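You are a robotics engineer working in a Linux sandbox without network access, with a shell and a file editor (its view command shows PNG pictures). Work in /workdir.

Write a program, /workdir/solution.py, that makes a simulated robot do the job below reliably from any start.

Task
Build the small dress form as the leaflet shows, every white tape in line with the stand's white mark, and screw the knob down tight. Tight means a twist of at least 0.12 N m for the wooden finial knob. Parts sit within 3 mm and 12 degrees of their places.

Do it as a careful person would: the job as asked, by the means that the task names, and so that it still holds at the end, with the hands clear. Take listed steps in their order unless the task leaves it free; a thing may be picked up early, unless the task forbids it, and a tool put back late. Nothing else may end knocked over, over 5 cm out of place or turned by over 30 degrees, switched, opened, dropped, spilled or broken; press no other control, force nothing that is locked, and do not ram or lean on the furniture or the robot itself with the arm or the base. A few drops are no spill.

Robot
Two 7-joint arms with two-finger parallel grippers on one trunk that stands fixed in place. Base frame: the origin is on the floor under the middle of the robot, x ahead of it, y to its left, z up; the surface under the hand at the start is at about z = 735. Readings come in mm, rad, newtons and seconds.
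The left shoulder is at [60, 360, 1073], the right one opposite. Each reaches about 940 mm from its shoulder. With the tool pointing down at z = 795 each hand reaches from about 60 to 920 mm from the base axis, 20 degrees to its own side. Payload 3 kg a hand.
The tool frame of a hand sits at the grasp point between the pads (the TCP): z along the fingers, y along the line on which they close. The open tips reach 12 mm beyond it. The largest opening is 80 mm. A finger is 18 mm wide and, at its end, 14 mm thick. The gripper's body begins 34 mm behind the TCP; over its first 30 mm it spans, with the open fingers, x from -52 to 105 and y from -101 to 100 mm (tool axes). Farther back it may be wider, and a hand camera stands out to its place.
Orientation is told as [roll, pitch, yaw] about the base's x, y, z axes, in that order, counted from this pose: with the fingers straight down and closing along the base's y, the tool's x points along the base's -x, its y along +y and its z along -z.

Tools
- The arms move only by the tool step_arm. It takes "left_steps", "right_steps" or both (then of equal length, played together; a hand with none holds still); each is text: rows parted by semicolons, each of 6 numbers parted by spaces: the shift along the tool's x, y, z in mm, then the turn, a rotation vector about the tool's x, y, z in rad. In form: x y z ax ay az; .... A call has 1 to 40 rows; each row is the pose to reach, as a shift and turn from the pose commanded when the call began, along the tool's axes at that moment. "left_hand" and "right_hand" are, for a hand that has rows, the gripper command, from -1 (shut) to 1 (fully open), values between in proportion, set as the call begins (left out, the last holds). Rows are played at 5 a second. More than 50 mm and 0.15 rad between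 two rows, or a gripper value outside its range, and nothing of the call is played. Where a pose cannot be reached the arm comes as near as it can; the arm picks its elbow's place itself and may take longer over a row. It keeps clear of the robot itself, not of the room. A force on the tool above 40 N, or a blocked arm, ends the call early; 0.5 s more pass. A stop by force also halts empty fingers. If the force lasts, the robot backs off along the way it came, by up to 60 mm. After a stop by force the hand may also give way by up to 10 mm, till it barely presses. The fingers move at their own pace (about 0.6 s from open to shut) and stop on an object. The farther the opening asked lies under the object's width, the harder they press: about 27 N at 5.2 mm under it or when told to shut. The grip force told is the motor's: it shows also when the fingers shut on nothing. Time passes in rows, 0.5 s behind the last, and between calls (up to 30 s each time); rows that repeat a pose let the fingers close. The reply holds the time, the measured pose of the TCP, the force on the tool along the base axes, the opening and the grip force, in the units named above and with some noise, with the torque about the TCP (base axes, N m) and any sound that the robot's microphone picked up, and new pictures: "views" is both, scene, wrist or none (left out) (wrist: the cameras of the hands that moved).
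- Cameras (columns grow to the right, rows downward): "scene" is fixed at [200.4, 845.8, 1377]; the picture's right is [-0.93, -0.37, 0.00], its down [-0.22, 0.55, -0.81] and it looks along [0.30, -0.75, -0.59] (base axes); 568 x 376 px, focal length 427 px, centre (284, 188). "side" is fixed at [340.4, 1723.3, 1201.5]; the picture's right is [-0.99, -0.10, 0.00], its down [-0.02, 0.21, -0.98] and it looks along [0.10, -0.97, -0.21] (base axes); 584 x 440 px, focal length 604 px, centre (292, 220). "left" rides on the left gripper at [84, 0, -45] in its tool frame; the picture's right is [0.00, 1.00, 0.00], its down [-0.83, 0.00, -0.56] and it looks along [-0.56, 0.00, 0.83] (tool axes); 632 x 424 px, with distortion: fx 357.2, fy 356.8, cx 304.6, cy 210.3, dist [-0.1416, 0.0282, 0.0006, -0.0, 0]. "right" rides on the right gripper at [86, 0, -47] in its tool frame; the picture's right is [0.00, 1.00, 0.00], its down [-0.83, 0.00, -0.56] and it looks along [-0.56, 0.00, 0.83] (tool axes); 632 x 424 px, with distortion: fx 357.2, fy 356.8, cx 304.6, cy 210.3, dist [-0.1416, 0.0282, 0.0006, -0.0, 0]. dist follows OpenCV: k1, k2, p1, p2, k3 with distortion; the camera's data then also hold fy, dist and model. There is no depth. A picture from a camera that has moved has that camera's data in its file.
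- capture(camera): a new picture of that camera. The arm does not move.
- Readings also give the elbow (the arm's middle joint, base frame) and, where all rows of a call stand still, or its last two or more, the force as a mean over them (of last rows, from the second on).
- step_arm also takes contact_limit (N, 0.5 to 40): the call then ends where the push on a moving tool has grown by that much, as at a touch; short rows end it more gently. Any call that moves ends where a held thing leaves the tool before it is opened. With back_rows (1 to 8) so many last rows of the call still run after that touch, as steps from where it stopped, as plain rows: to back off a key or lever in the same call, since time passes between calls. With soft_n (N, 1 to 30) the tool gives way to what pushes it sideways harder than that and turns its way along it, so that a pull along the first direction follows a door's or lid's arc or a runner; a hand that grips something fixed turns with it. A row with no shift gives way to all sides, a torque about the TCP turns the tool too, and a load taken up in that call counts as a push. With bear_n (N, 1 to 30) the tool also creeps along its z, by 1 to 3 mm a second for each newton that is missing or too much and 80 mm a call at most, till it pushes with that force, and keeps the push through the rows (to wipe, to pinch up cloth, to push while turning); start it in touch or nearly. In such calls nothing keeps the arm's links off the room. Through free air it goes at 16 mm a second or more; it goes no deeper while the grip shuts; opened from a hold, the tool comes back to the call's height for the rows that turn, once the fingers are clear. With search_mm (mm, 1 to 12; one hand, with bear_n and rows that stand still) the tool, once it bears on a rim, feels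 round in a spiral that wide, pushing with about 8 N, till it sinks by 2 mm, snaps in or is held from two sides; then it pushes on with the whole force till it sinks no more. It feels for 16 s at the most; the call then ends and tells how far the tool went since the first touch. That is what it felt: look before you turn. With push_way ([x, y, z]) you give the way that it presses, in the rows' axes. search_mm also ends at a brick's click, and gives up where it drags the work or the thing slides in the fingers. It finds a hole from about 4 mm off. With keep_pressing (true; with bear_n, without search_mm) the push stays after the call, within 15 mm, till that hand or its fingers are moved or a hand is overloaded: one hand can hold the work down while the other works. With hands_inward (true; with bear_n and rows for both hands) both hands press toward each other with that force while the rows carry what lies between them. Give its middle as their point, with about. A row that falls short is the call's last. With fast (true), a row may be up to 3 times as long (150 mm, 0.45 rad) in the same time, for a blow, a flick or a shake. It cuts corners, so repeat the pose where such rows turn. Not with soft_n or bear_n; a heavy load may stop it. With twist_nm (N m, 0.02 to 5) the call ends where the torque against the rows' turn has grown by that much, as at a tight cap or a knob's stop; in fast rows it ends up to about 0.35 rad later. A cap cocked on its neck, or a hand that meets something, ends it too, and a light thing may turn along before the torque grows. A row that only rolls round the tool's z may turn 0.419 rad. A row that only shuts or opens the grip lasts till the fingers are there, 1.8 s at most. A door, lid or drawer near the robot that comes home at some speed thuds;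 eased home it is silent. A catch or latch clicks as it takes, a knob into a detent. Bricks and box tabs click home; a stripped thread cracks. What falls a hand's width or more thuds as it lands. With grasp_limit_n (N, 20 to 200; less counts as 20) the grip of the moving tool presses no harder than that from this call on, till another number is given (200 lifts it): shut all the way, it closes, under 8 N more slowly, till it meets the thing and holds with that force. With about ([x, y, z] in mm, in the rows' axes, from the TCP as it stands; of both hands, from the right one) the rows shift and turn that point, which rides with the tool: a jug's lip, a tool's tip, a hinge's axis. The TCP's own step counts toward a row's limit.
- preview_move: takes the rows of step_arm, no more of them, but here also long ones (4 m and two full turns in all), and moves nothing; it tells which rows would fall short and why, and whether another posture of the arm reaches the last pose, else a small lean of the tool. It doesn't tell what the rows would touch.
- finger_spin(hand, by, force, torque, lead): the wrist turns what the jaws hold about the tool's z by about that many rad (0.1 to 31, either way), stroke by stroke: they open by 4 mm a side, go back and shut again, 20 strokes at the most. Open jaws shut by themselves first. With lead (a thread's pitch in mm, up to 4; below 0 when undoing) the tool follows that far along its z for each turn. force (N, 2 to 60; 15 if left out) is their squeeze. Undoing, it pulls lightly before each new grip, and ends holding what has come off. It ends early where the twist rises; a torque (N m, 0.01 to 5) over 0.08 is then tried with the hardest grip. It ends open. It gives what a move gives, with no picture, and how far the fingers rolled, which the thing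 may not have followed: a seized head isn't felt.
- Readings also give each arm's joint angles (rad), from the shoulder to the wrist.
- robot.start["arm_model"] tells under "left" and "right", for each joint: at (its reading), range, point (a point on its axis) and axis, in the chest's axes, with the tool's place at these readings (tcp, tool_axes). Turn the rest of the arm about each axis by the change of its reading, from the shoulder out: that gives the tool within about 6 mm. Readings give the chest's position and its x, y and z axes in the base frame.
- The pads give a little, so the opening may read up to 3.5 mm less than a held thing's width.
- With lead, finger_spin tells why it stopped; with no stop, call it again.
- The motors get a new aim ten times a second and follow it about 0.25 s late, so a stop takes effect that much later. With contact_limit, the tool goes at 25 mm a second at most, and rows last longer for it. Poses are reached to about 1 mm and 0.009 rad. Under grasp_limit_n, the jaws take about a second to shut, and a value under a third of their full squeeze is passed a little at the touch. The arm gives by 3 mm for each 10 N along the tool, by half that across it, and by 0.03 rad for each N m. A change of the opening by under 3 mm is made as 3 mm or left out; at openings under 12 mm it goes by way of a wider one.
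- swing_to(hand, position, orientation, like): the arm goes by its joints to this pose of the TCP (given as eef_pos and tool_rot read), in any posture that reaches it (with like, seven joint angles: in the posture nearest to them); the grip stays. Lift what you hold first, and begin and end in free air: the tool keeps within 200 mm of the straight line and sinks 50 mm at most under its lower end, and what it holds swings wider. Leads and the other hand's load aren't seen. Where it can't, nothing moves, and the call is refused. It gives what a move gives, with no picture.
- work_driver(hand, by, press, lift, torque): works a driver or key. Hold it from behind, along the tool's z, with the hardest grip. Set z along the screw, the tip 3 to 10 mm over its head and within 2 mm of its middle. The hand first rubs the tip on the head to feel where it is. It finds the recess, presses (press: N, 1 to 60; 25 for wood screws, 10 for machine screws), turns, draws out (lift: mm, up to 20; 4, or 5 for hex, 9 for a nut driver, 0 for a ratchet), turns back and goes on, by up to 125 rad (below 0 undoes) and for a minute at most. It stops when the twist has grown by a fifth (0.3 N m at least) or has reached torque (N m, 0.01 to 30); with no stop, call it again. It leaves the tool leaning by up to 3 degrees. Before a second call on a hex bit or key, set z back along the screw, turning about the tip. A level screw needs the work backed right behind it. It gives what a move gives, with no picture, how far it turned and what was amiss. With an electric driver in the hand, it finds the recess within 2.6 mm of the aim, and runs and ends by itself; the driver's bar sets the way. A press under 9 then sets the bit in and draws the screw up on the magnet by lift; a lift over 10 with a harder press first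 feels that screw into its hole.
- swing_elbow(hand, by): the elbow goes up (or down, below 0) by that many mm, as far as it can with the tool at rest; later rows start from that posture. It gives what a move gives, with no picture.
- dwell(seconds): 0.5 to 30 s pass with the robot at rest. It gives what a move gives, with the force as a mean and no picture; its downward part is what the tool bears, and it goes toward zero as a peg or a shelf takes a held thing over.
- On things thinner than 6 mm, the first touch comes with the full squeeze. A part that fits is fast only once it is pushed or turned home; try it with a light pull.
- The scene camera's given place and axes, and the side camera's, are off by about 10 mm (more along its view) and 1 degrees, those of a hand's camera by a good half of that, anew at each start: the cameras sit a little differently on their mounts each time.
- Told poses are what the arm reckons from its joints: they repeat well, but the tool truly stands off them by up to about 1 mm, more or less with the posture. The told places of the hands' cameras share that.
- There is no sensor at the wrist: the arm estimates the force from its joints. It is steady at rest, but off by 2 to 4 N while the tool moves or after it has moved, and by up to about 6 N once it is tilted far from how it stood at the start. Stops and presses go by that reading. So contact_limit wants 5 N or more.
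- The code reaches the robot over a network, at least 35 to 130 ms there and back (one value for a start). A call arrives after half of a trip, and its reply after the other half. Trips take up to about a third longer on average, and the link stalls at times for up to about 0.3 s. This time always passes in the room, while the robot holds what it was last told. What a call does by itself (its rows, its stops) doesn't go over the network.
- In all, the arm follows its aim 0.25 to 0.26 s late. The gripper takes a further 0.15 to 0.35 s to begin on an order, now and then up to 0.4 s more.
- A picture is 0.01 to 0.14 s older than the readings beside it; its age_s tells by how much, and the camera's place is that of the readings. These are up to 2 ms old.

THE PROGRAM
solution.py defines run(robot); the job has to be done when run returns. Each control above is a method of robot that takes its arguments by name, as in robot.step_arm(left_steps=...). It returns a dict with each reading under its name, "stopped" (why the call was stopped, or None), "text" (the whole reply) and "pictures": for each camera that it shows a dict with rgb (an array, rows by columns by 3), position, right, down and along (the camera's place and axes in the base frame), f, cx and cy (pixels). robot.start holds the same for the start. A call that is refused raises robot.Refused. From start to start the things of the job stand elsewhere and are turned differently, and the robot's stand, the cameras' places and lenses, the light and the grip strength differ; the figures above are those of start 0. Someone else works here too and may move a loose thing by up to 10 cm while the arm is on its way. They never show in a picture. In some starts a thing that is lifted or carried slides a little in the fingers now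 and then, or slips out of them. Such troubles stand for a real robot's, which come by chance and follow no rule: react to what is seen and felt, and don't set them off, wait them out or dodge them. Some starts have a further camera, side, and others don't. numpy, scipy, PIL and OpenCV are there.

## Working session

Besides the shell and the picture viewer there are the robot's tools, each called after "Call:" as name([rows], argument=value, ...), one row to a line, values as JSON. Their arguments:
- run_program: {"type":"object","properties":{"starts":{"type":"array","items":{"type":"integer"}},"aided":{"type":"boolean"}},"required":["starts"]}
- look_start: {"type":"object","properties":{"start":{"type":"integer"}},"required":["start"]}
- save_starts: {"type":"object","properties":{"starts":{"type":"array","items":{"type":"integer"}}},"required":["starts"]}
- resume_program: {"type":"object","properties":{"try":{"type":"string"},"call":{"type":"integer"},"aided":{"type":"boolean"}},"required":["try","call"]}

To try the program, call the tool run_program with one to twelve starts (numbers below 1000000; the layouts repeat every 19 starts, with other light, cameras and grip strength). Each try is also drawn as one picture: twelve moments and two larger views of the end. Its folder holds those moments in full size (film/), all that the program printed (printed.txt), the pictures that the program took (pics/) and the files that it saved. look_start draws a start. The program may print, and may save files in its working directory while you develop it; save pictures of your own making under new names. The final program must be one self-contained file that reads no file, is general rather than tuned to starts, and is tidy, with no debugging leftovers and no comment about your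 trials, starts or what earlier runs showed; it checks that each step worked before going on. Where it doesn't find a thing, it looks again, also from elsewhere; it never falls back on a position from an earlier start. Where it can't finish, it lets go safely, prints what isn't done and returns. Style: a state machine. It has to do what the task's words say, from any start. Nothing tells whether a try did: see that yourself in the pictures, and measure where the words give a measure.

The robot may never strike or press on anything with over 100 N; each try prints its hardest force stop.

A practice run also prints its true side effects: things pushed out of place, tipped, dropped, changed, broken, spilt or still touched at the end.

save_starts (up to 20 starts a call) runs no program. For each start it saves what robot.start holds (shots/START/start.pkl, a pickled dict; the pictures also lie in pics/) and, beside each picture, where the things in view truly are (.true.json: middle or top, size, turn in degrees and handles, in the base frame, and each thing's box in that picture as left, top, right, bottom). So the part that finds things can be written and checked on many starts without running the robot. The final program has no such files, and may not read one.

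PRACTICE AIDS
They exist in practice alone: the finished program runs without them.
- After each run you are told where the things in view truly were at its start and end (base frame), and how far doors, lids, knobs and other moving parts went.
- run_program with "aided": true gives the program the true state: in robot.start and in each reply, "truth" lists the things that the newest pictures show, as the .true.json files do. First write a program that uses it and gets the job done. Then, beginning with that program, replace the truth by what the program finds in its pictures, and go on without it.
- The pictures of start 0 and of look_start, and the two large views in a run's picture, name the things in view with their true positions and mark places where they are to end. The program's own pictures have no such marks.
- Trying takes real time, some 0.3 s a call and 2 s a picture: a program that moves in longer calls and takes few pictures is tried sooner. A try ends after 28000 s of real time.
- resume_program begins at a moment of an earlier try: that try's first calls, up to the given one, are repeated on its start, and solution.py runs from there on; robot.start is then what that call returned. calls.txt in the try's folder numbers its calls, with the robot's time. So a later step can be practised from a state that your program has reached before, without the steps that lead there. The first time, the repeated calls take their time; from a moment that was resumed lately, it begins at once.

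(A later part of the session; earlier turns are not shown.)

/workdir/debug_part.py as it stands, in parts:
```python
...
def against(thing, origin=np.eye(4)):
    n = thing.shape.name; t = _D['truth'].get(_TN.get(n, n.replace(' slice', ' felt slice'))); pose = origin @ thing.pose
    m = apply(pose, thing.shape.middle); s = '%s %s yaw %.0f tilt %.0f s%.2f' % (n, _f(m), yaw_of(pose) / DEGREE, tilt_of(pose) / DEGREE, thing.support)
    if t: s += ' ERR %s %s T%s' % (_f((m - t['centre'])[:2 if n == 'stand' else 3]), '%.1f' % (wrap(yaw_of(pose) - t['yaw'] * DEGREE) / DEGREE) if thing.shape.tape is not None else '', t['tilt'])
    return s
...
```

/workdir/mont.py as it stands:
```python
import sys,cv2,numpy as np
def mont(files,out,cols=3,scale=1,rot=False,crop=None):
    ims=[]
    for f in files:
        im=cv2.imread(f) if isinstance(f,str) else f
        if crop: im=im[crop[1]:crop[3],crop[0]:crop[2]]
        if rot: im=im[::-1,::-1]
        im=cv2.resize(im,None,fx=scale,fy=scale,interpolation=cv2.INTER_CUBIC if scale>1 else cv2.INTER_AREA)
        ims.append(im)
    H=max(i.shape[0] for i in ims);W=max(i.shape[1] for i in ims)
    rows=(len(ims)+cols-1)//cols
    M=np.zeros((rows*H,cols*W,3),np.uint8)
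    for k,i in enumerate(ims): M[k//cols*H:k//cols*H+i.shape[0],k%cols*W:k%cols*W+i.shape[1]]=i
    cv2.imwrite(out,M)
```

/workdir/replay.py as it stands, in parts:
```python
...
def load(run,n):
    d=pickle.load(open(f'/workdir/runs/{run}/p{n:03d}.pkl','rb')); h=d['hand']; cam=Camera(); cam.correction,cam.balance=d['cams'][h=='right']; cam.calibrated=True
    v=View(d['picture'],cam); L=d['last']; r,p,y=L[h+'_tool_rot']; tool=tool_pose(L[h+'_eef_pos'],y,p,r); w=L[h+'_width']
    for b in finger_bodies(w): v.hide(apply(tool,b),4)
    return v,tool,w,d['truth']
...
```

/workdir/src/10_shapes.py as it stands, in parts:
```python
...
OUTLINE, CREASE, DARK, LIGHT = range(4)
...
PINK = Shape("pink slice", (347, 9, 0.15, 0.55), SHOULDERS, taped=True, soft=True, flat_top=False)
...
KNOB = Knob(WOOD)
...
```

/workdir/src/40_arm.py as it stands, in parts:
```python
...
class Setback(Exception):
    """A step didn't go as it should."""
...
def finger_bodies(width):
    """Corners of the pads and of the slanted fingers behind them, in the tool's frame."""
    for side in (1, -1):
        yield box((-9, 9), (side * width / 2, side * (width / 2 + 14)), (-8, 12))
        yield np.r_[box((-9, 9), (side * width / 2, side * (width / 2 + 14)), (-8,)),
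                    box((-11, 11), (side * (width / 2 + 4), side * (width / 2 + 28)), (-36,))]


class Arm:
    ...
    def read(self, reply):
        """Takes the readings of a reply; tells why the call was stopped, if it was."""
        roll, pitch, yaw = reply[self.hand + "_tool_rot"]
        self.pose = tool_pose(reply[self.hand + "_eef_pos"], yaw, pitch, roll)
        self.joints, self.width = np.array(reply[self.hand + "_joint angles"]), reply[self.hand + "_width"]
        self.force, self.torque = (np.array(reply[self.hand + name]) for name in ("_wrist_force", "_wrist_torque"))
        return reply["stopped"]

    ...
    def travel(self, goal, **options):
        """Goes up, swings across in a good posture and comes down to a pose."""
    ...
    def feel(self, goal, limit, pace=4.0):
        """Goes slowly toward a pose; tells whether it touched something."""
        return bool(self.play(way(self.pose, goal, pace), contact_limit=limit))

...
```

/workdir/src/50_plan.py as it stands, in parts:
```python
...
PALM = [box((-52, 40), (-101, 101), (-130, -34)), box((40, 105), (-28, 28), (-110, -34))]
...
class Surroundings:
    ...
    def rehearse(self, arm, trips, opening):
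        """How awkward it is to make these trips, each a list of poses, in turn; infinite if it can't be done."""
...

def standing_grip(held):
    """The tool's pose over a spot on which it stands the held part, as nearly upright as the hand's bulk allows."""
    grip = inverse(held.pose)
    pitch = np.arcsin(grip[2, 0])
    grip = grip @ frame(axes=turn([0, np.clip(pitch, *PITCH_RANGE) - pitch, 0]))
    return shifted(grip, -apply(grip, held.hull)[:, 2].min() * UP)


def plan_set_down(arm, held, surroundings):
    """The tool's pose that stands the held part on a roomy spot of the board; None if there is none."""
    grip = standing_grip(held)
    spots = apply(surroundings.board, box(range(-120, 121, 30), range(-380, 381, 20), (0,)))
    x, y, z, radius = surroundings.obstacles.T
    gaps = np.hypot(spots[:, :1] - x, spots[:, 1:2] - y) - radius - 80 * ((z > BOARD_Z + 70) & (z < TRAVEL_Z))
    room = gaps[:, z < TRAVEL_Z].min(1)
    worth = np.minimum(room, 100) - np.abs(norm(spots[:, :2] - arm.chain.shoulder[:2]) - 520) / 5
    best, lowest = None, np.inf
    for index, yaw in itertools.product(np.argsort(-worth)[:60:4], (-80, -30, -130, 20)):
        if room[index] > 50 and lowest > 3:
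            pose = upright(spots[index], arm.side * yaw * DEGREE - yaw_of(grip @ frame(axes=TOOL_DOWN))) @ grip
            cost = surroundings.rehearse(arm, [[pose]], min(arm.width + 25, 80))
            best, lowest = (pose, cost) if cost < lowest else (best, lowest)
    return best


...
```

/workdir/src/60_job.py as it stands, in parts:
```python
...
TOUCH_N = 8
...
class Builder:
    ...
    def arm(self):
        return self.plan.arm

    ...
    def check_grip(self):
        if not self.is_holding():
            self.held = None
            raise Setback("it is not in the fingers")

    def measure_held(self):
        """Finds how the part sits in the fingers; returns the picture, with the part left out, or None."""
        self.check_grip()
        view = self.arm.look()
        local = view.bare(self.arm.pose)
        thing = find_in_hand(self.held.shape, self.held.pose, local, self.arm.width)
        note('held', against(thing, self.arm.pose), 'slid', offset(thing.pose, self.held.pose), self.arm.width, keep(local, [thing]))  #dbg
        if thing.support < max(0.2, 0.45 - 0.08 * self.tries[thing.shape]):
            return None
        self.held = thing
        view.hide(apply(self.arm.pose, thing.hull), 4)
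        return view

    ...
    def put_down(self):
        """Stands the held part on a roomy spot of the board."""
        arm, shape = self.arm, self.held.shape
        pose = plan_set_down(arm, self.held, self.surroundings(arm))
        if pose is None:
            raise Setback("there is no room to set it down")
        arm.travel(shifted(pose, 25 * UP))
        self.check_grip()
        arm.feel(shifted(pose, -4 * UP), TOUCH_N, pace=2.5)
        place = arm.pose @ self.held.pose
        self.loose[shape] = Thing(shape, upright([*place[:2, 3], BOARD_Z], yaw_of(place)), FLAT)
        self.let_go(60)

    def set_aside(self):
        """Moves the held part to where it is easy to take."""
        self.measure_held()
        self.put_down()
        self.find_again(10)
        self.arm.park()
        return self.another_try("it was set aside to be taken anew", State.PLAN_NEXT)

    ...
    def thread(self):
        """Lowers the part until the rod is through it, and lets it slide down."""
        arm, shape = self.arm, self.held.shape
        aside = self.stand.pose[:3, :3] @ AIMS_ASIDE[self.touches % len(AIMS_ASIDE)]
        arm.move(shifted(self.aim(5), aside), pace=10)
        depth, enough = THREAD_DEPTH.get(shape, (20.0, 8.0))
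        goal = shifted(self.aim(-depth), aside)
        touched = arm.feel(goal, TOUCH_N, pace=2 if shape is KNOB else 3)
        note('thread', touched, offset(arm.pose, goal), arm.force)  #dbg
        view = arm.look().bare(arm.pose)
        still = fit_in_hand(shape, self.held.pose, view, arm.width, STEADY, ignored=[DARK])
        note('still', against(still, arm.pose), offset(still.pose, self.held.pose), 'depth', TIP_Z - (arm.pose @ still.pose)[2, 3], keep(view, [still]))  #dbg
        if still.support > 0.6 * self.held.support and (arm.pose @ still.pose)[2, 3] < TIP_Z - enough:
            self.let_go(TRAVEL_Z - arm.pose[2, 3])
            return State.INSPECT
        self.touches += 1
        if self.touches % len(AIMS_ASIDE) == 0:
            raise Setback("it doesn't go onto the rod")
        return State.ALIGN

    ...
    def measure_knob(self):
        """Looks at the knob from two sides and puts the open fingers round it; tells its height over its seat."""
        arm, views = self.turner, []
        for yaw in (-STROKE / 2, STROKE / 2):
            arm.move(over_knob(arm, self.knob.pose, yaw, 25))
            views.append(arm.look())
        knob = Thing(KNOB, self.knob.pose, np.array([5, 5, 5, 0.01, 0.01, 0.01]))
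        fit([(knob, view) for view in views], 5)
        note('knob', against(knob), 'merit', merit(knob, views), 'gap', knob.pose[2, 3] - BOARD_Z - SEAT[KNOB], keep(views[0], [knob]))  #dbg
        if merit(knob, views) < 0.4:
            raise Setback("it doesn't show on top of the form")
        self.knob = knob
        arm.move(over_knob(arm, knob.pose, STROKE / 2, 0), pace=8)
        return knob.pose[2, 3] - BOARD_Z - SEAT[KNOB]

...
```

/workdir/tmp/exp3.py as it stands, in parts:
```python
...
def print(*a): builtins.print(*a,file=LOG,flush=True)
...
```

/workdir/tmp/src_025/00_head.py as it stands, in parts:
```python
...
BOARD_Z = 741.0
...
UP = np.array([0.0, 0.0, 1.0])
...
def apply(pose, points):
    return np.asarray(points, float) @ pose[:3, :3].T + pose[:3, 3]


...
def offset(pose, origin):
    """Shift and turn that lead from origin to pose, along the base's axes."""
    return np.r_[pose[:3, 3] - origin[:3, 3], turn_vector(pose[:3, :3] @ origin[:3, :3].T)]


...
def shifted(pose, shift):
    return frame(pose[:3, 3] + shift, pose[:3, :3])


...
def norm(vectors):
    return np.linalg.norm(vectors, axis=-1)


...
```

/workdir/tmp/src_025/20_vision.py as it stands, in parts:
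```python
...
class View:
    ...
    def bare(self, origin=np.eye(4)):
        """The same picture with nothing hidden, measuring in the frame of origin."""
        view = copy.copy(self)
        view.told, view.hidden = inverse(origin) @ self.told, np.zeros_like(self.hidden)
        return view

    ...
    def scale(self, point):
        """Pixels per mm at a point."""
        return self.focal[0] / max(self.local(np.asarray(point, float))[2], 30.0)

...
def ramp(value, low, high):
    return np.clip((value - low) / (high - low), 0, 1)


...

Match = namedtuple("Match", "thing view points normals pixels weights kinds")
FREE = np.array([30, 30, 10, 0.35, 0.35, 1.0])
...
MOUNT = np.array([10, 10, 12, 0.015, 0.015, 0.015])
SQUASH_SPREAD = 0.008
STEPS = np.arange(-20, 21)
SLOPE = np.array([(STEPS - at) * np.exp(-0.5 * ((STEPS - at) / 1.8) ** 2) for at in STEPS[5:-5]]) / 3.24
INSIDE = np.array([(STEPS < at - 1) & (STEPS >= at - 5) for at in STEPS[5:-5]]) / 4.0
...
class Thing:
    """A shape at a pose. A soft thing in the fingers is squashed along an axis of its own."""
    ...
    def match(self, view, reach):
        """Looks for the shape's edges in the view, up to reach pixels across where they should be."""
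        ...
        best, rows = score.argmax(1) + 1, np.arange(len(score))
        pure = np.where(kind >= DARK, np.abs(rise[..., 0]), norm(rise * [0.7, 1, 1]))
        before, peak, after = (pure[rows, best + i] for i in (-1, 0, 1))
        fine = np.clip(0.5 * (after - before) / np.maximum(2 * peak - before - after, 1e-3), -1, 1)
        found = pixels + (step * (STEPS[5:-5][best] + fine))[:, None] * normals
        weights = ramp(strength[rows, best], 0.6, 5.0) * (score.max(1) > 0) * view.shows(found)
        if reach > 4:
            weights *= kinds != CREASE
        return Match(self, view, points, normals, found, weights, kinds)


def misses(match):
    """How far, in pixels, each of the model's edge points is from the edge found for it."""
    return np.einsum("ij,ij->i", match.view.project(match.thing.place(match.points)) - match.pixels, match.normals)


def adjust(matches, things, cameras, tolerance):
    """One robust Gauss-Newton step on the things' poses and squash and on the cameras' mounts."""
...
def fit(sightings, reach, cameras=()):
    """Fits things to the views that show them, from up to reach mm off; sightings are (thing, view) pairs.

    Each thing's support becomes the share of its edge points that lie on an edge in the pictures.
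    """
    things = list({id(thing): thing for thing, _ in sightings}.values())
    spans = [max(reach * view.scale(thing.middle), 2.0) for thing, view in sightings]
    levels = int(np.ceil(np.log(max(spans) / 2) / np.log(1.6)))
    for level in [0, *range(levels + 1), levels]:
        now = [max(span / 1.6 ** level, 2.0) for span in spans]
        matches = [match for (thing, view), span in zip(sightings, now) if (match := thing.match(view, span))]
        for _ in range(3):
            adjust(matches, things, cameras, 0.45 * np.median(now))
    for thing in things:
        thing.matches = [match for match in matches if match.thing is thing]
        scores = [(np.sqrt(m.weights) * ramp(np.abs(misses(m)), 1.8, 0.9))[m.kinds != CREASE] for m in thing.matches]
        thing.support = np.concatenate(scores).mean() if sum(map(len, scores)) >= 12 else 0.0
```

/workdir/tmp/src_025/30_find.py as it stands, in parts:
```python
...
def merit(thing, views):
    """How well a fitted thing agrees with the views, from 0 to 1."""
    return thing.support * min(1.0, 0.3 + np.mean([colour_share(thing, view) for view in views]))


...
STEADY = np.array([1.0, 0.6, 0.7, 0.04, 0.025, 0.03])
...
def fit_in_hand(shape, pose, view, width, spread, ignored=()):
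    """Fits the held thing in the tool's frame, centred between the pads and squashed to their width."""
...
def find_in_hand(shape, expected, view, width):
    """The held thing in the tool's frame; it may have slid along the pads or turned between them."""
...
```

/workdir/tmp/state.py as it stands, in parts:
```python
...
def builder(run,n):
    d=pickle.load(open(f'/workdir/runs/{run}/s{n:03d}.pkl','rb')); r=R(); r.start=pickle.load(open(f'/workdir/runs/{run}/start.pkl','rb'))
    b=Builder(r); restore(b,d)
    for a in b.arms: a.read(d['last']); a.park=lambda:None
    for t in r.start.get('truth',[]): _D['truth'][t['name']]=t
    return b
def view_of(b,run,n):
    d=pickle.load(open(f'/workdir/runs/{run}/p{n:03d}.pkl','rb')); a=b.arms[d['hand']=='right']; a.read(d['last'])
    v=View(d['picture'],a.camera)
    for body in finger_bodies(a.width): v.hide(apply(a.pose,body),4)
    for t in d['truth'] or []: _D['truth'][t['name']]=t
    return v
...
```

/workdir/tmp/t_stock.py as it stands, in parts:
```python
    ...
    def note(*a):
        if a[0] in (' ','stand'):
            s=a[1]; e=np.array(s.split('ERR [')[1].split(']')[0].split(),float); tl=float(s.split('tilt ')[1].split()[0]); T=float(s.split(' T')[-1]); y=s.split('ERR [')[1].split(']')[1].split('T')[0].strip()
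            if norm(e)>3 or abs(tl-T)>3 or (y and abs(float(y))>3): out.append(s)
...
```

View /workdir/tmp/v.png

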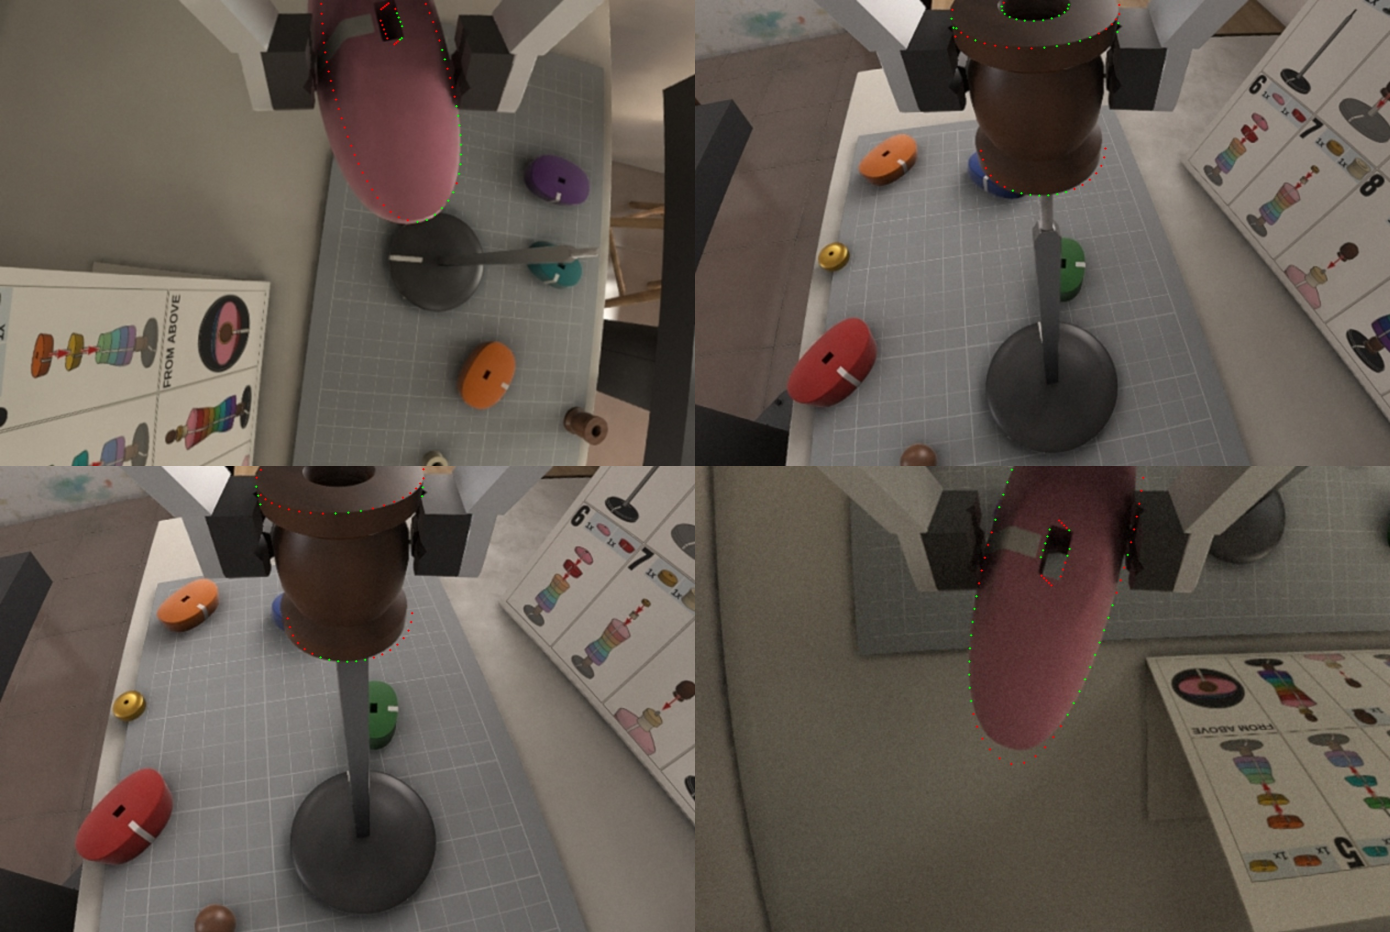

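```bash
cd /workdir && cat tmp/t_held.py; python - <<'EOF'
import cv2,pickle,numpy as np
ims=[]
for f in ('029_start26/p060','029_start18/p075','029_start17/p074'):
    import os
    if not os.path.exists(f'runs/{f}.pkl'): continue
    im=pickle.load(open(f'runs/{f}.pkl','rb'))['picture']['rgb'][::-1,::-1,::-1]
    ims.append(cv2.resize(im[0:210,220:420],None,fx=3,fy=3,interpolation=cv2.INTER_CUBIC))
cv2.imwrite('tmp/v.png',np.hstack(ims))
EOF
grep -h "held column\|still column" runs/029*/log.txt runs/025*/log.txt | sed 's/\[.*tilt//' | cut -c1-90 | awk '{print $1,$4,$7,$8,$9,$10,$11}' | paste - - 
```

```text
import state
from state import *
import re
want=sys.argv[1].split(','); rows=[]
for run in sorted(os.listdir('/workdir/runs')):
    if not re.match(sys.argv[2],run) or not os.path.exists(f'/workdir/runs/{run}/log.txt'): continue
    last=None;cnt=Counter()
    for l in open(f'/workdir/runs/{run}/log.txt'):
        w=l.split()
        if len(w)==4 and w[3] in('ALIGN','SET_ASIDE'): last=int(w[0]),w[3]
        elif len(w)>4 and w[3]=='held' and last:
            nm=l.split(' held ')[1].split(' [')[0]
            if (nm in want or want==['all']) and cnt[nm]<3:
                cnt[nm]+=1
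                b=builder(run,last[0]); v=view_of(b,run,int(w[0])); loc=v.bare(b.arm.pose)
                t=find_in_hand(b.held.shape,b.held.pose,loc,b.arm.width)
                wrong=max(fit_in_hand(b.held.shape,shifted(t.pose,d),v.bare(b.arm.pose),b.arm.width,STEADY).support for d in ([8,0,0],[-8,0,0],[0,0,7]))
                s=against(t,b.arm.pose); print(run,w[0],last[1][:2],nm,'s%.2f wrong %.2f'%(t.support,wrong),s.split('ERR')[-1] if 'ERR' in s else '','tilt',s.split('tilt ')[1].split()[0])
            last=None
110 held s0.97 ERR [-0.5 0.6 -0.3]	113 still s0.94 ERR [-0.2 0.3 -0.3]
88 held s0.81 ERR [0.9 -0.4 -0.7]	91 still s0.97 ERR [0.7 -0.4 -0.1]
79 held s0.95 ERR [1.8 -1.2 0.4]	82 still s0.97 ERR [1.5 -1.4 -0.0]
78 held s0.81 ERR [0.6 -0.6 0.6]	81 still s0.96 ERR [0.8 -1.6 1.3]
79 held s0.75 ERR [-0.8 -0.6 -0.3]	82 still s0.96 ERR [-0.8 -0.4 -0.5]
61 held s0.94 ERR [0.5 0.5 -0.6]	64 still s0.88 ERR [0.4 0.0 -0.1]
60 held s0.54 ERR [-0.8 0.3 0.5]	63 still s0.36 ERR [0.2 0.0 0.0]
60 held s0.90 ERR [-0.7 -0.6 -0.8]	63 still s0.82 ERR [-1.0 -0.1 -0.2]
60 held s0.91 ERR [0.1 1.9 0.2]	63 still s0.88 ERR [0.1 1.6 0.6]
94 held s0.98 ERR [0.1 0.4 -0.7]	97 still s0.89 ERR [-0.5 0.1 -0.2]
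120 held s0.49 ERR [0.3 2.0 -2.2]	122 held s0.57 ERR [-0.4 -0.9 3.2]
124 held s0.59 ERR [-0.5 -2.1 3.4]	126 held s0.58 ERR [-0.6 -1.3 3.2]
129 still s0.62 ERR [-0.4 -1.5 2.6]	60 held s0.95 ERR [0.7 0.5 0.5]
63 still s0.95 ERR [0.7 0.6 1.1]	94 held s0.94 ERR [-0.7 0.1 0.6]
97 still s0.64 ERR [-0.5 0.7 0.8]	86 held s0.71 ERR [0.4 2.1 0.6]
89 still s0.84 ERR [0.2 1.9 0.7]	129 held s0.99 ERR [-0.4 -0.9 0.4]
132 still s0.95 ERR [-0.3 -0.5 -0.1]	
```

```bash
cd /workdir && grep -h "left \[\|right \[" runs/029_start26/log.txt | head -2;  grep -h -A14 "plan .* column" runs/029_start26/log.txt runs/025_start5/log.txt | grep -v swing| cut -c1-190; python - <<'EOF'
import cv2,numpy as np
fs=['029_start26/k060_column.jpg','029_start26/k063_column.jpg','025_start5/k120_column.jpg','029_start14/k110_column.jpg']
ims=[cv2.imread('runs/'+f)[0:420,440:840] for f in fs]
cv2.imwrite('tmp/v.png',np.hstack(ims))
EOF
```

```text
 36   58   67 left [-1.6 0.5 -6.7 2.4 -22.2 -12.2]
 49   85  130 right [-3.9 4.5 4.3 -3.4 -4.6 10.5]
 49   85  198 plan right column True 46.00 [422.6 -111.8 772.0 0.0 0.0 25.6]
 49   85  198 APPROACH
 52  120  222 seen column [422.2 -111.6 761.0] yaw -5 tilt 0 s0.93 ERR [-0.8 0.4 -0.0]  T0 merit 0.93 k052_column.jpg
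 54  124  224 GRASP
 55  124  225 between 0.77 [-1.0 -0.1 -0.3 -0.0 -0.1 0.0] k055_column.jpg
 56  128  227 width 33.50 [0.0 -0.3 1.1]
 57  130  229 ALIGN
 60  133  233 held column [611.2 -28.7 1034.5] yaw 20 tilt 1 s0.54 ERR [-0.8 0.3 0.5]  T0 slid [0.0 0.9 0.1 1.1 -0.1 -0.0] 33.50 k060_column.jpg
 60  133  233 stand stand [611.8 -28.1 750.0] yaw -180 tilt 0 s0.80 ERR [-1.2 -0.1] -0.9 T0 mark 0.10 k060_stand.jpg
 60  133  233 miss [0.8 0.7 -17.5 -0.0 1.1 0.0]
 60  133  233 THREAD
 62  137  236 thread False [0.1 -0.2 0.8 -0.0 0.0 -0.0] [-1.0 0.8 0.0]
 63  137  237 still column [612.2 -28.0 998.0] yaw 20 tilt 1 s0.36 ERR [0.2 0.0 0.0]  T2 [-0.2 -0.5 -0.2 0.8 0.3 -0.0] depth 18.95 k063_column.jpg
--
 83  182  263 plan right column True 46.00 [297.7 151.1 772.0 0.0 -0.0 38.9]
 83  182  263 APPROACH
 86  192  269 seen column [297.4 151.2 761.0] yaw 6 tilt 0 s0.73 ERR [-0.6 0.2 -0.0]  T0 merit 0.73 k086_column.jpg
 88  196  271 GRASP
 89  196  272 between 0.84 [-0.0 0.0 -0.4 0.1 -0.0 -0.1] k089_column.jpg
 90  198  275 width 33.30 [0.4 -1.5 1.6]
 91  201  277 ALIGN
 94  204  282 held column [469.3 108.1 1035.6] yaw 51 tilt 0 s0.94 ERR [-0.7 0.1 0.6]  T0 slid [0.1 0.5 0.1 -0.2 -0.2 -0.0] 33.30 k094_column.jpg
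 94  204  282 stand stand [470.2 107.0 750.0] yaw 75 tilt 0 s0.79 ERR [-0.8 -1.0] 0.1 T0 mark 0.72 k094_stand.jpg
 94  204  282 miss [0.9 -1.0 -18.6 -0.1 -0.4 -0.3]
 94  204  282 THREAD
 96  208  286 thread False [0.4 0.3 -0.4 -0.4 0.1 -0.3] [0.1 -1.1 1.2]
 97  208  286 still column [470.5 107.7 996.8] yaw 50 tilt 1 s0.64 ERR [-0.5 0.7 0.8]  T1 [-0.3 0.0 -0.2 0.5 0.3 -0.0] depth 20.17 k097_column.jpg[ WARN:0@0.018] global loadsave.cpp:275 findDecoder imread_('runs/025_start5/k120_column.jpg'): can't open/read file: check file path/integrity
Traceback (most recent call last):
  File "<stdin>", line 3, in <module>
TypeError: 'NoneType' object is not subscriptable
```

View /workdir/tmp/v.png

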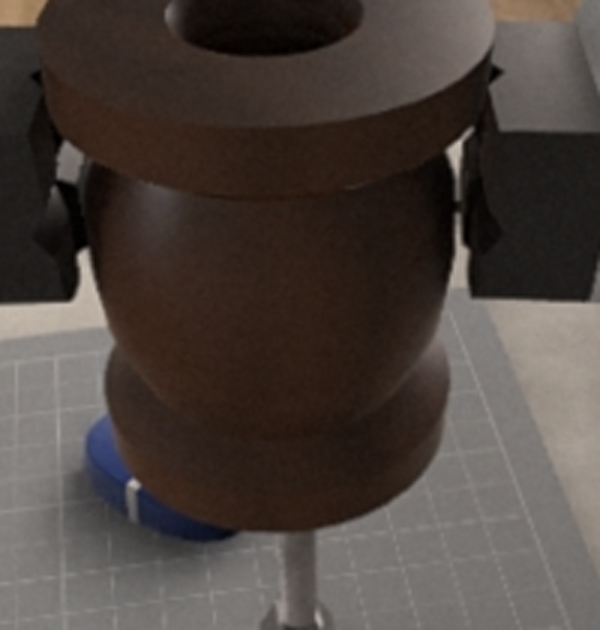

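```bash
cd /workdir && cat > tmp/t_tol.py <<'EOF'
import state
from state import *
import re
state.note=lambda *a:None
res={}
for run in sorted(os.listdir('/workdir/runs')):
    if not re.match(sys.argv[1],run) or not os.path.exists(f'/workdir/runs/{run}/log.txt'): continue
    last=None
    for l in open(f'/workdir/runs/{run}/log.txt'):
        w=l.split()
        if len(w)==4 and w[3] in('ALIGN','THREAD'): last=int(w[0]),w[3]
        elif len(w)>4 and w[3] in('held','still') and last and (w[3]=='held')==(last[1]=='ALIGN'):
            b=builder(run,last[0]); v=view_of(b,run,int(w[0])); sh=b.held.shape
            for F in (0,0.65,0.85):
                state.FINEST=F
                if w[3]=='held':
                    t=find_in_hand(sh,b.held.pose,v.bare(b.arm.pose),b.arm.width)
                    ws=[fit_in_hand(sh,shifted(t.pose,d),v.bare(b.arm.pose),b.arm.width,STEADY) for d in ([8,0,0],[-8,0,0],[0,0,7],[0,0,-7])]
                    wrong=max([x.support for x in ws if norm(offset(x.pose,t.pose)[:3])>3]+[0])
                else: t=fit_in_hand(sh,b.held.pose,v.bare(b.arm.pose),b.arm.width,STEADY,[DARK]); wrong=0
                s=against(t,b.arm.pose); e=np.array(s.split('ERR [')[1].split(']')[0].split(),float)
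                res.setdefault((w[3],'slice' if sh.taped and sh is not PINK else sh.name,F),[]).append((t.support,wrong,norm(e[:2]),abs(e[2])))
            last=None
for k in sorted(res):
    a=np.array(res[k]); print(k,len(a),'support min %.2f p10 %.2f med %.2f'%(a[:,0].min(),*np.percentile(a[:,0],[10,50])),'wrong max %.2f med %.2f'%(a[:,1].max(),np.median(a[:,1])),'xy %.2f z %.2f'%tuple(np.sqrt((a[:,2:]**2).mean(0))))
EOF
python - <<'EOF'
p='/workdir/src/20_vision.py'; s=open(p).read()
old=s[s.index("    spans = [max(reach"):s.index("    for thing in things:\n        thing.matches")]
new='''    scales = np.array([view.scale(thing.middle) for thing, view in sightings])
    finest = np.clip(FINEST * scales, 2.0, 4.0)
    levels = int(np.ceil(np.log(max(1.0, *(reach * scales / finest))) / np.log(1.6)))
    for level in [0, *range(levels + 1), levels]:
        spans = np.maximum(reach * scales / 1.6 ** level, finest)
        matches = [match for (thing, view), span in zip(sightings, spans) if (match := thing.match(view, span))]
        for _ in range(3):
            adjust(matches, things, cameras, 0.45 * np.median(spans))
'''
s=s.replace(old,new)
s=s.replace("scores = [(np.sqrt(m.weights) * ramp(np.abs(misses(m)), 1.8, 0.9))[m.kinds != CREASE] for m in thing.matches]","scores = [(np.sqrt(match.weights) * ramp(np.abs(misses(match)) / match.reach, 0.9, 0.45))[match.kinds != CREASE]\n                  for match in thing.matches]")
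s=s.replace('"thing view points normals pixels weights kinds"','"thing view reach points normals pixels weights kinds"').replace("Match(self, view, points,","Match(self, view, reach, points,")
s=s.replace("SQUASH_SPREAD = 0.008\n","SQUASH_SPREAD = 0.008\nFINEST = 0.65\n")
open(p,'w').write(s)
EOF
cd tmp; (python t_tol.py '029' > o1.txt & python t_tol.py '025' > o2.txt; wait); cat o1.txt; echo; cat o2.txt
```

```text
Shell command timed out.
Tool interaction exceeded 880.0 seconds.
```

```bash

```

```text
(no output)
```

```bash
cd /workdir/tmp; pgrep -af t_tol; pkill -f t_tol.py; cat o1.txt o2.txt; free -m; head -20 ../dev.py
```

```text
               total        used        free      shared  buff/cache   available
Mem:            3984         284        3791          13          65        3700
Swap:              0           0           0
import pickle,glob,sys
def src(*names):
    g={}
    code=''.join(open(f).read() for f in sorted(glob.glob('/workdir/src/*.py')) if not names or f.split('/')[-1][:2] in names)
    exec(compile(code,'src','exec'),g); return g
import cv2,numpy as np
from mont import mont
def overlay(view,matches,centre,r,size=460,flip=True):
    s=size/2/r; M=np.array([[s,0,size/2-centre[0]*s],[0,s,size/2-centre[1]*s]])
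    im=cv2.warpAffine(view.rgb,M,(size,size),flags=cv2.INTER_CUBIC)[...,::-1].copy()
    for m in matches:
        if m is None or m.view is not view: continue
        P=view.project(m.thing.place(m.points))
        for p,q,w in zip(P,m.pixels,m.weights):
            a=tuple(np.round((M@np.r_[p,1])*16).astype(int)); b=tuple(np.round((M@np.r_[q,1])*16).astype(int))
            cv2.circle(im,a,24,(0,255,0) if w>0.5 else (0,255,255) if w>0.1 else (0,0,255),-1,cv2.LINE_AA,4)
            if w>0.1: cv2.line(im,a,b,(255,0,255),1,cv2.LINE_AA,4)
    return im[::-1,::-1].copy() if flip else im
TN={'column':'turned column','neck':'cream felt neck','neck cap':'brass neck cap','knob':'wooden finial knob','stand':'iron dress form stand'}
def truth_of(T,name):
```

```bash
cd /workdir/tmp; export OMP_NUM_THREADS=1 OPENBLAS_NUM_THREADS=1; time timeout 250 python t_tol.py '029_start26' | cut -c1-150
```

```text
('held', 'column', 0) 1 support min 0.54 p10 0.54 med 0.54 wrong max 0.08 med 0.08 xy 0.85 z 0.50
('held', 'column', 0.65) 1 support min 0.63 p10 0.63 med 0.63 wrong max 0.10 med 0.10 xy 0.85 z 0.50
('held', 'column', 0.85) 1 support min 0.71 p10 0.71 med 0.71 wrong max 0.11 med 0.11 xy 0.85 z 0.60
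('held', 'knob', 0) 1 support min 0.82 p10 0.82 med 0.82 wrong max 0.16 med 0.16 xy 0.95 z 0.90
('held', 'knob', 0.65) 1 support min 0.89 p10 0.89 med 0.89 wrong max 0.21 med 0.21 xy 0.95 z 0.80
('held', 'knob', 0.85) 1 support min 0.90 p10 0.90 med 0.90 wrong max 0.25 med 0.25 xy 0.95 z 0.80
('held', 'neck', 0) 1 support min 0.67 p10 0.67 med 0.67 wrong max 0.14 med 0.14 xy 1.30 z 0.50
('held', 'neck', 0.65) 1 support min 0.72 p10 0.72 med 0.72 wrong max 0.16 med 0.16 xy 1.34 z 0.50
('held', 'neck', 0.85) 1 support min 0.78 p10 0.78 med 0.78 wrong max 0.19 med 0.19 xy 1.34 z 0.40
('held', 'neck cap', 0) 1 support min 0.81 p10 0.81 med 0.81 wrong max 0.11 med 0.11 xy 0.63 z 0.20
('held', 'neck cap', 0.65) 1 support min 0.86 p10 0.86 med 0.86 wrong max 0.11 med 0.11 xy 0.63 z 0.20
('held', 'neck cap', 0.85) 1 support min 0.94 p10 0.94 med 0.94 wrong max 0.12 med 0.12 xy 0.67 z 0.10
('held', 'pink slice', 0) 1 support min 0.87 p10 0.87 med 0.87 wrong max 0.19 med 0.19 xy 2.14 z 0.10
('held', 'pink slice', 0.65) 1 support min 0.93 p10 0.93 med 0.93 wrong max 0.23 med 0.23 xy 2.14 z 0.10
('held', 'pink slice', 0.85) 1 support min 0.96 p10 0.96 med 0.96 wrong max 0.28 med 0.28 xy 2.14 z 0.10
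('held', 'slice', 0) 7 support min 0.63 p10 0.69 med 0.77 wrong max 0.21 med 0.12 xy 0.92 z 0.49
('held', 'slice', 0.65) 7 support min 0.78 p10 0.78 med 0.80 wrong max 0.23 med 0.15 xy 1.02 z 0.44
('held', 'slice', 0.85) 7 support min 0.75 p10 0.77 med 0.85 wrong max 0.26 med 0.22 xy 0.97 z 0.80
('still', 'column', 0) 1 support min 0.36 p10 0.36 med 0.36 wrong max 0.00 med 0.00 xy 0.20 z 0.00
('still', 'column', 0.65) 1 support min 0.41 p10 0.41 med 0.41 wrong max 0.00 med 0.00 xy 0.20 z 0.00
('still', 'column', 0.85) 1 support min 0.49 p10 0.49 med 0.49 wrong max 0.00 med 0.00 xy 0.22 z 0.00
('still', 'knob', 0) 1 support min 0.79 p10 0.79 med 0.79 wrong max 0.00 med 0.00 xy 1.32 z 0.50
('still', 'knob', 0.65) 1 support min 0.84 p10 0.84 med 0.84 wrong max 0.00 med 0.00 xy 1.32 z 0.50
('still', 'knob', 0.85) 1 support min 0.87 p10 0.87 med 0.87 wrong max 0.00 med 0.00 xy 1.32 z 0.40
('still', 'neck', 0) 1 support min 0.60 p10 0.60 med 0.60 wrong max 0.00 med 0.00 xy 0.41 z 0.30
('still', 'neck', 0.65) 1 support min 0.66 p10 0.66 med 0.66 wrong max 0.00 med 0.00 xy 0.41 z 0.30
('still', 'neck', 0.85) 1 support min 0.70 p10 0.70 med 0.70 wrong max 0.00 med 0.00 xy 0.32 z 0.30
('still', 'neck cap', 0) 1 support min 0.86 p10 0.86 med 0.86 wrong max 0.00 med 0.00 xy 0.50 z 0.20
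('still', 'neck cap', 0.65) 1 support min 0.86 p10 0.86 med 0.86 wrong max 0.00 med 0.00 xy 0.50 z 0.20
('still', 'neck cap', 0.85) 1 support min 0.93 p10 0.93 med 0.93 wrong max 0.00 med 0.00 xy 0.50 z 0.20
('still', 'pink slice', 0) 1 support min 0.90 p10 0.90 med 0.90 wrong max 0.00 med 0.00 xy 1.94 z 0.70
('still', 'pink slice', 0.65) 1 support min 0.93 p10 0.93 med 0.93 wrong max 0.00 med 0.00 xy 1.92 z 0.70
('still', 'pink slice', 0.85) 1 support min 0.96 p10 0.96 med 0.96 wrong max 0.00 med 0.00 xy 1.92 z 0.70
('still', 'slice', 0) 7 support min 0.60 p10 0.60 med 0.86 wrong max 0.00 med 0.00 xy 1.07 z 0.83
('still', 'slice', 0.65) 7 support min 0.64 p10 0.67 med 0.92 wrong max 0.00 med 0.00 xy 1.12 z 0.83
('still', 'slice', 0.85) 7 support min 0.73 p10 0.78 med 0.93 wrong max 0.00 med 0.00 xy 1.11 z 0.83
real	0m7.421s
user	0m6.687s
sys	0m0.465s
```

```bash
cd /workdir/tmp; export OMP_NUM_THREADS=1 OPENBLAS_NUM_THREADS=1; time timeout 400 python t_tol.py '02[59]' | sed "s/[(',)]//g; s/support //" | cut -c1-110
```

```text
held column 0 15 min 0.49 p10 0.61 med 0.91 wrong max 0.15 med 0.11 xy 1.28 z 0.77
held column 0.65 15 min 0.63 p10 0.74 med 0.93 wrong max 0.16 med 0.13 xy 1.19 z 0.49
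held column 0.85 15 min 0.71 p10 0.80 med 0.93 wrong max 0.22 med 0.18 xy 1.19 z 0.48
held knob 0 14 min 0.82 p10 0.84 med 0.91 wrong max 0.26 med 0.15 xy 1.09 z 0.69
held knob 0.65 14 min 0.86 p10 0.88 med 0.93 wrong max 0.27 med 0.20 xy 1.10 z 0.68
held knob 0.85 14 min 0.89 p10 0.90 med 0.96 wrong max 0.29 med 0.22 xy 1.09 z 0.69
held neck 0 36 min 0.36 p10 0.40 med 0.50 wrong max 0.26 med 0.08 xy 1.00 z 0.71
held neck 0.65 36 min 0.40 p10 0.43 med 0.50 wrong max 0.29 med 0.10 xy 0.98 z 0.71
held neck 0.85 36 min 0.42 p10 0.46 med 0.52 wrong max 0.34 med 0.11 xy 1.41 z 1.00
held neck cap 0 14 min 0.77 p10 0.78 med 0.82 wrong max 0.24 med 0.15 xy 1.03 z 0.81
held neck cap 0.65 14 min 0.81 p10 0.82 med 0.87 wrong max 0.31 med 0.16 xy 1.03 z 0.80
held neck cap 0.85 14 min 0.86 p10 0.87 med 0.91 wrong max 0.37 med 0.18 xy 1.03 z 0.82
held pink slice 0 19 min 0.73 p10 0.77 med 0.87 wrong max 0.27 med 0.19 xy 1.21 z 0.57
held pink slice 0.65 19 min 0.83 p10 0.85 med 0.93 wrong max 0.30 med 0.23 xy 1.19 z 0.57
held pink slice 0.85 19 min 0.81 p10 0.90 med 0.96 wrong max 0.33 med 0.28 xy 1.20 z 0.51
held slice 0 107 min 0.58 p10 0.73 med 0.82 wrong max 0.31 med 0.16 xy 1.16 z 0.80
held slice 0.65 107 min 0.71 p10 0.78 med 0.88 wrong max 0.35 med 0.19 xy 1.16 z 0.77
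held slice 0.85 107 min 0.75 p10 0.81 med 0.93 wrong max 0.38 med 0.22 xy 1.11 z 0.76
still column 0 15 min 0.36 p10 0.63 med 0.89 wrong max 0.00 med 0.00 xy 1.18 z 0.88
still column 0.65 15 min 0.41 p10 0.70 med 0.94 wrong max 0.00 med 0.00 xy 1.18 z 0.88
still column 0.85 15 min 0.49 p10 0.75 med 0.96 wrong max 0.00 med 0.00 xy 1.16 z 0.88
still knob 0 14 min 0.76 p10 0.78 med 0.91 wrong max 0.00 med 0.00 xy 1.11 z 0.69
still knob 0.65 14 min 0.78 p10 0.83 med 0.93 wrong max 0.00 med 0.00 xy 1.11 z 0.68
still knob 0.85 14 min 0.79 p10 0.86 med 0.94 wrong max 0.00 med 0.00 xy 1.11 z 0.69
still neck 0 14 min 0.56 p10 0.60 med 0.73 wrong max 0.00 med 0.00 xy 1.17 z 0.79
still neck 0.65 14 min 0.58 p10 0.67 med 0.78 wrong max 0.00 med 0.00 xy 1.17 z 0.77
still neck 0.85 14 min 0.70 p10 0.72 med 0.80 wrong max 0.00 med 0.00 xy 1.17 z 0.76
still neck cap 0 14 min 0.59 p10 0.70 med 0.79 wrong max 0.00 med 0.00 xy 0.91 z 0.83
still neck cap 0.65 14 min 0.66 p10 0.75 med 0.82 wrong max 0.00 med 0.00 xy 0.91 z 0.85
still neck cap 0.85 14 min 0.74 p10 0.80 med 0.88 wrong max 0.00 med 0.00 xy 0.91 z 0.87
still pink slice 0 17 min 0.72 p10 0.85 med 0.90 wrong max 0.00 med 0.00 xy 1.24 z 0.77
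still pink slice 0.65 17 min 0.80 p10 0.92 med 0.96 wrong max 0.00 med 0.00 xy 1.23 z 0.77
still pink slice 0.85 17 min 0.82 p10 0.94 med 0.96 wrong max 0.00 med 0.00 xy 1.20 z 0.75
still slice 0 107 min 0.46 p10 0.62 med 0.85 wrong max 0.00 med 0.00 xy 1.12 z 0.83
still slice 0.65 107 min 0.48 p10 0.71 med 0.90 wrong max 0.00 med 0.00 xy 1.13 z 0.82
still slice 0.85 107 min 0.68 p10 0.80 med 0.93 wrong max 0.00 med 0.00 xy 1.12 z 0.82
real	1m37.886s
user	1m35.515s
sys	0m4.166s
```

```bash
cd /workdir && python - <<'EOF'
p='src/20_vision.py'; s=open(p).read()
s=s.replace("FINEST = 0.65\n","FINEST_REACH = 0.7\n").replace("np.clip(FINEST * scales","np.clip(FINEST_REACH * scales")
open(p,'w').write(s)
p='src/50_plan.py'; s=open(p).read()
s=s.replace('''def standing_grip(held):
    """The tool's pose over a spot on which it stands the held part, as nearly upright as the hand's bulk allows."""
''','''def hand_corners(opening):
    return np.concatenate([*PALM, *finger_bodies(opening)])


def standing_grip(held, opening):
    """The tool's pose just over a spot for the held part, which is as nearly upright as the hand's bulk allows."""
''')
s=s.replace('''    return shifted(grip, -apply(grip, held.hull)[:, 2].min() * UP)
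''','''    return shifted(grip, (5 - apply(grip, np.r_[held.hull, hand_corners(opening)])[:, 2].min()) * UP)
''')
s=s.replace('''    """The tool's pose that stands the held part on a roomy spot of the board; None if there is none."""
    grip = standing_grip(held)
''','''    """The tool's pose that holds the part just over a roomy spot of the board; None if there is none."""
    opening = min(arm.width + 25, 80)
    grip = standing_grip(held, opening)
''').replace("surroundings.rehearse(arm, [[pose]], min(arm.width + 25, 80))","surroundings.rehearse(arm, [[pose]], opening)")
open(p,'w').write(s)
p='src/60_job.py'; s=open(p).read()
s=s.replace('''        """Stands the held part on a roomy spot of the board."""''','''        """Lowers the held part onto a roomy spot of the board until it is felt to stand."""''')
s=s.replace('''        arm.travel(shifted(pose, 25 * UP))
        self.check_grip()
        arm.feel(shifted(pose, -4 * UP), TOUCH_N, pace=2.5)
''','''        arm.travel(shifted(pose, 20 * UP))
        self.check_grip()
        hand_low = apply(pose, hand_corners(arm.width))[:, 2].min()
        arm.feel(shifted(pose, (BOARD_Z - 3 - hand_low) * UP), TOUCH_N, pace=2.5)
''')
s=s.replace('''        self.measure_held()
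        self.put_down()
''','''        self.put_down()
''')
s=s.replace("max(0.2, 0.45 - 0.08 * self.tries[thing.shape])","max(0.28, 0.46 - 0.06 * self.tries[thing.shape])")
s=s.replace("still.support > 0.6 * self.held.support","still.support > 0.5 * self.held.support")
s=s.replace('''        if merit(knob, views) < 0.4:
            raise Setback("it doesn't show on top of the form")
''','''        check = Thing(KNOB, knob.pose, knob.spread)
        fit([(check, views[-1])], 2)
        note('check', merit(check, views[-1:]))  #dbg
        if merit(check, views[-1:]) < 0.4:
            raise Setback("it doesn't show on top of the form")
''')
open(p,'w').write(s)
EOF
python build.py; grep -n "'set_aside'\|SET_ASIDE" runs/029_start28/log.txt | head -5; grep -h "left \[\|right \[" runs/029*/log.txt | cut -c1-100
```

```text
1786 lines
50: 58  129  257 SET_ASIDE
64: 75  161  286 SET_ASIDE
78: 92  192  316 SET_ASIDE
91:109  226  346 SET_ASIDE
119:131  262  394 SET_ASIDE
 36   61   72 left [1.7 -5.5 13.2 -8.8 -19.6 8.5]
 49   87  110 right [5.3 2.0 -1.5 7.3 30.1 -6.2]
315  583  624 hold left [1.0 0.1 -0.0] [-0.0 -1.0 -0.0]
 36   61   84 left [0.6 -5.0 -12.9 -26.9 1.8 -7.5]
 49   90  128 right [0.1 1.3 -5.1 -32.8 -24.5 -6.0]
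293  523  630 hold left [1.0 0.3 -0.0] [0.0 1.0 -0.0]
 37   64   73 left [-4.8 -1.4 4.8 15.2 17.3 -4.0]
 50   91  131 right [-1.6 1.6 6.0 -19.5 -32.2 -7.3]
331  598  652 hold right [0.2 1.0 -0.0] [-0.0 -1.0 -0.0]
 37   63   86 left [-3.5 4.0 -8.1 -26.4 34.4 -26.6]
 50   93  129 right [2.4 1.2 2.4 33.1 -2.2 -11.3]
285  511  621 hold right [-0.0 1.0 -0.0] [-0.0 -1.0 -0.0]
 37   64   83 left [-0.1 6.1 -5.8 -15.6 16.9 22.8]
 50   92  152 right [0.2 3.5 17.2 15.4 -18.2 28.5]
284  503  575 hold left [1.0 0.0 -0.0] [0.0 1.0 -0.0]
 37   62   82 left [1.0 2.2 1.0 25.4 -11.3 7.1]
 50   91  132 right [0.2 -1.6 12.1 -8.6 -4.2 -16.4]
292  525  604 hold left [1.0 -0.2 -0.0] [-0.0 -1.0 -0.0]
 36   58   67 left [-1.6 0.5 -6.7 2.4 -22.2 -12.2]
 49   85  130 right [-3.9 4.5 4.3 -3.4 -4.6 10.5]
297  531  598 hold right [-0.0 1.0 -0.0] [-0.0 -1.0 -0.0]
 37   58   87 left [-6.1 0.9 6.0 8.4 61.9 -17.7]
 50   86  134 right [-0.2 7.2 1.2 18.5 14.8 -10.2]
```

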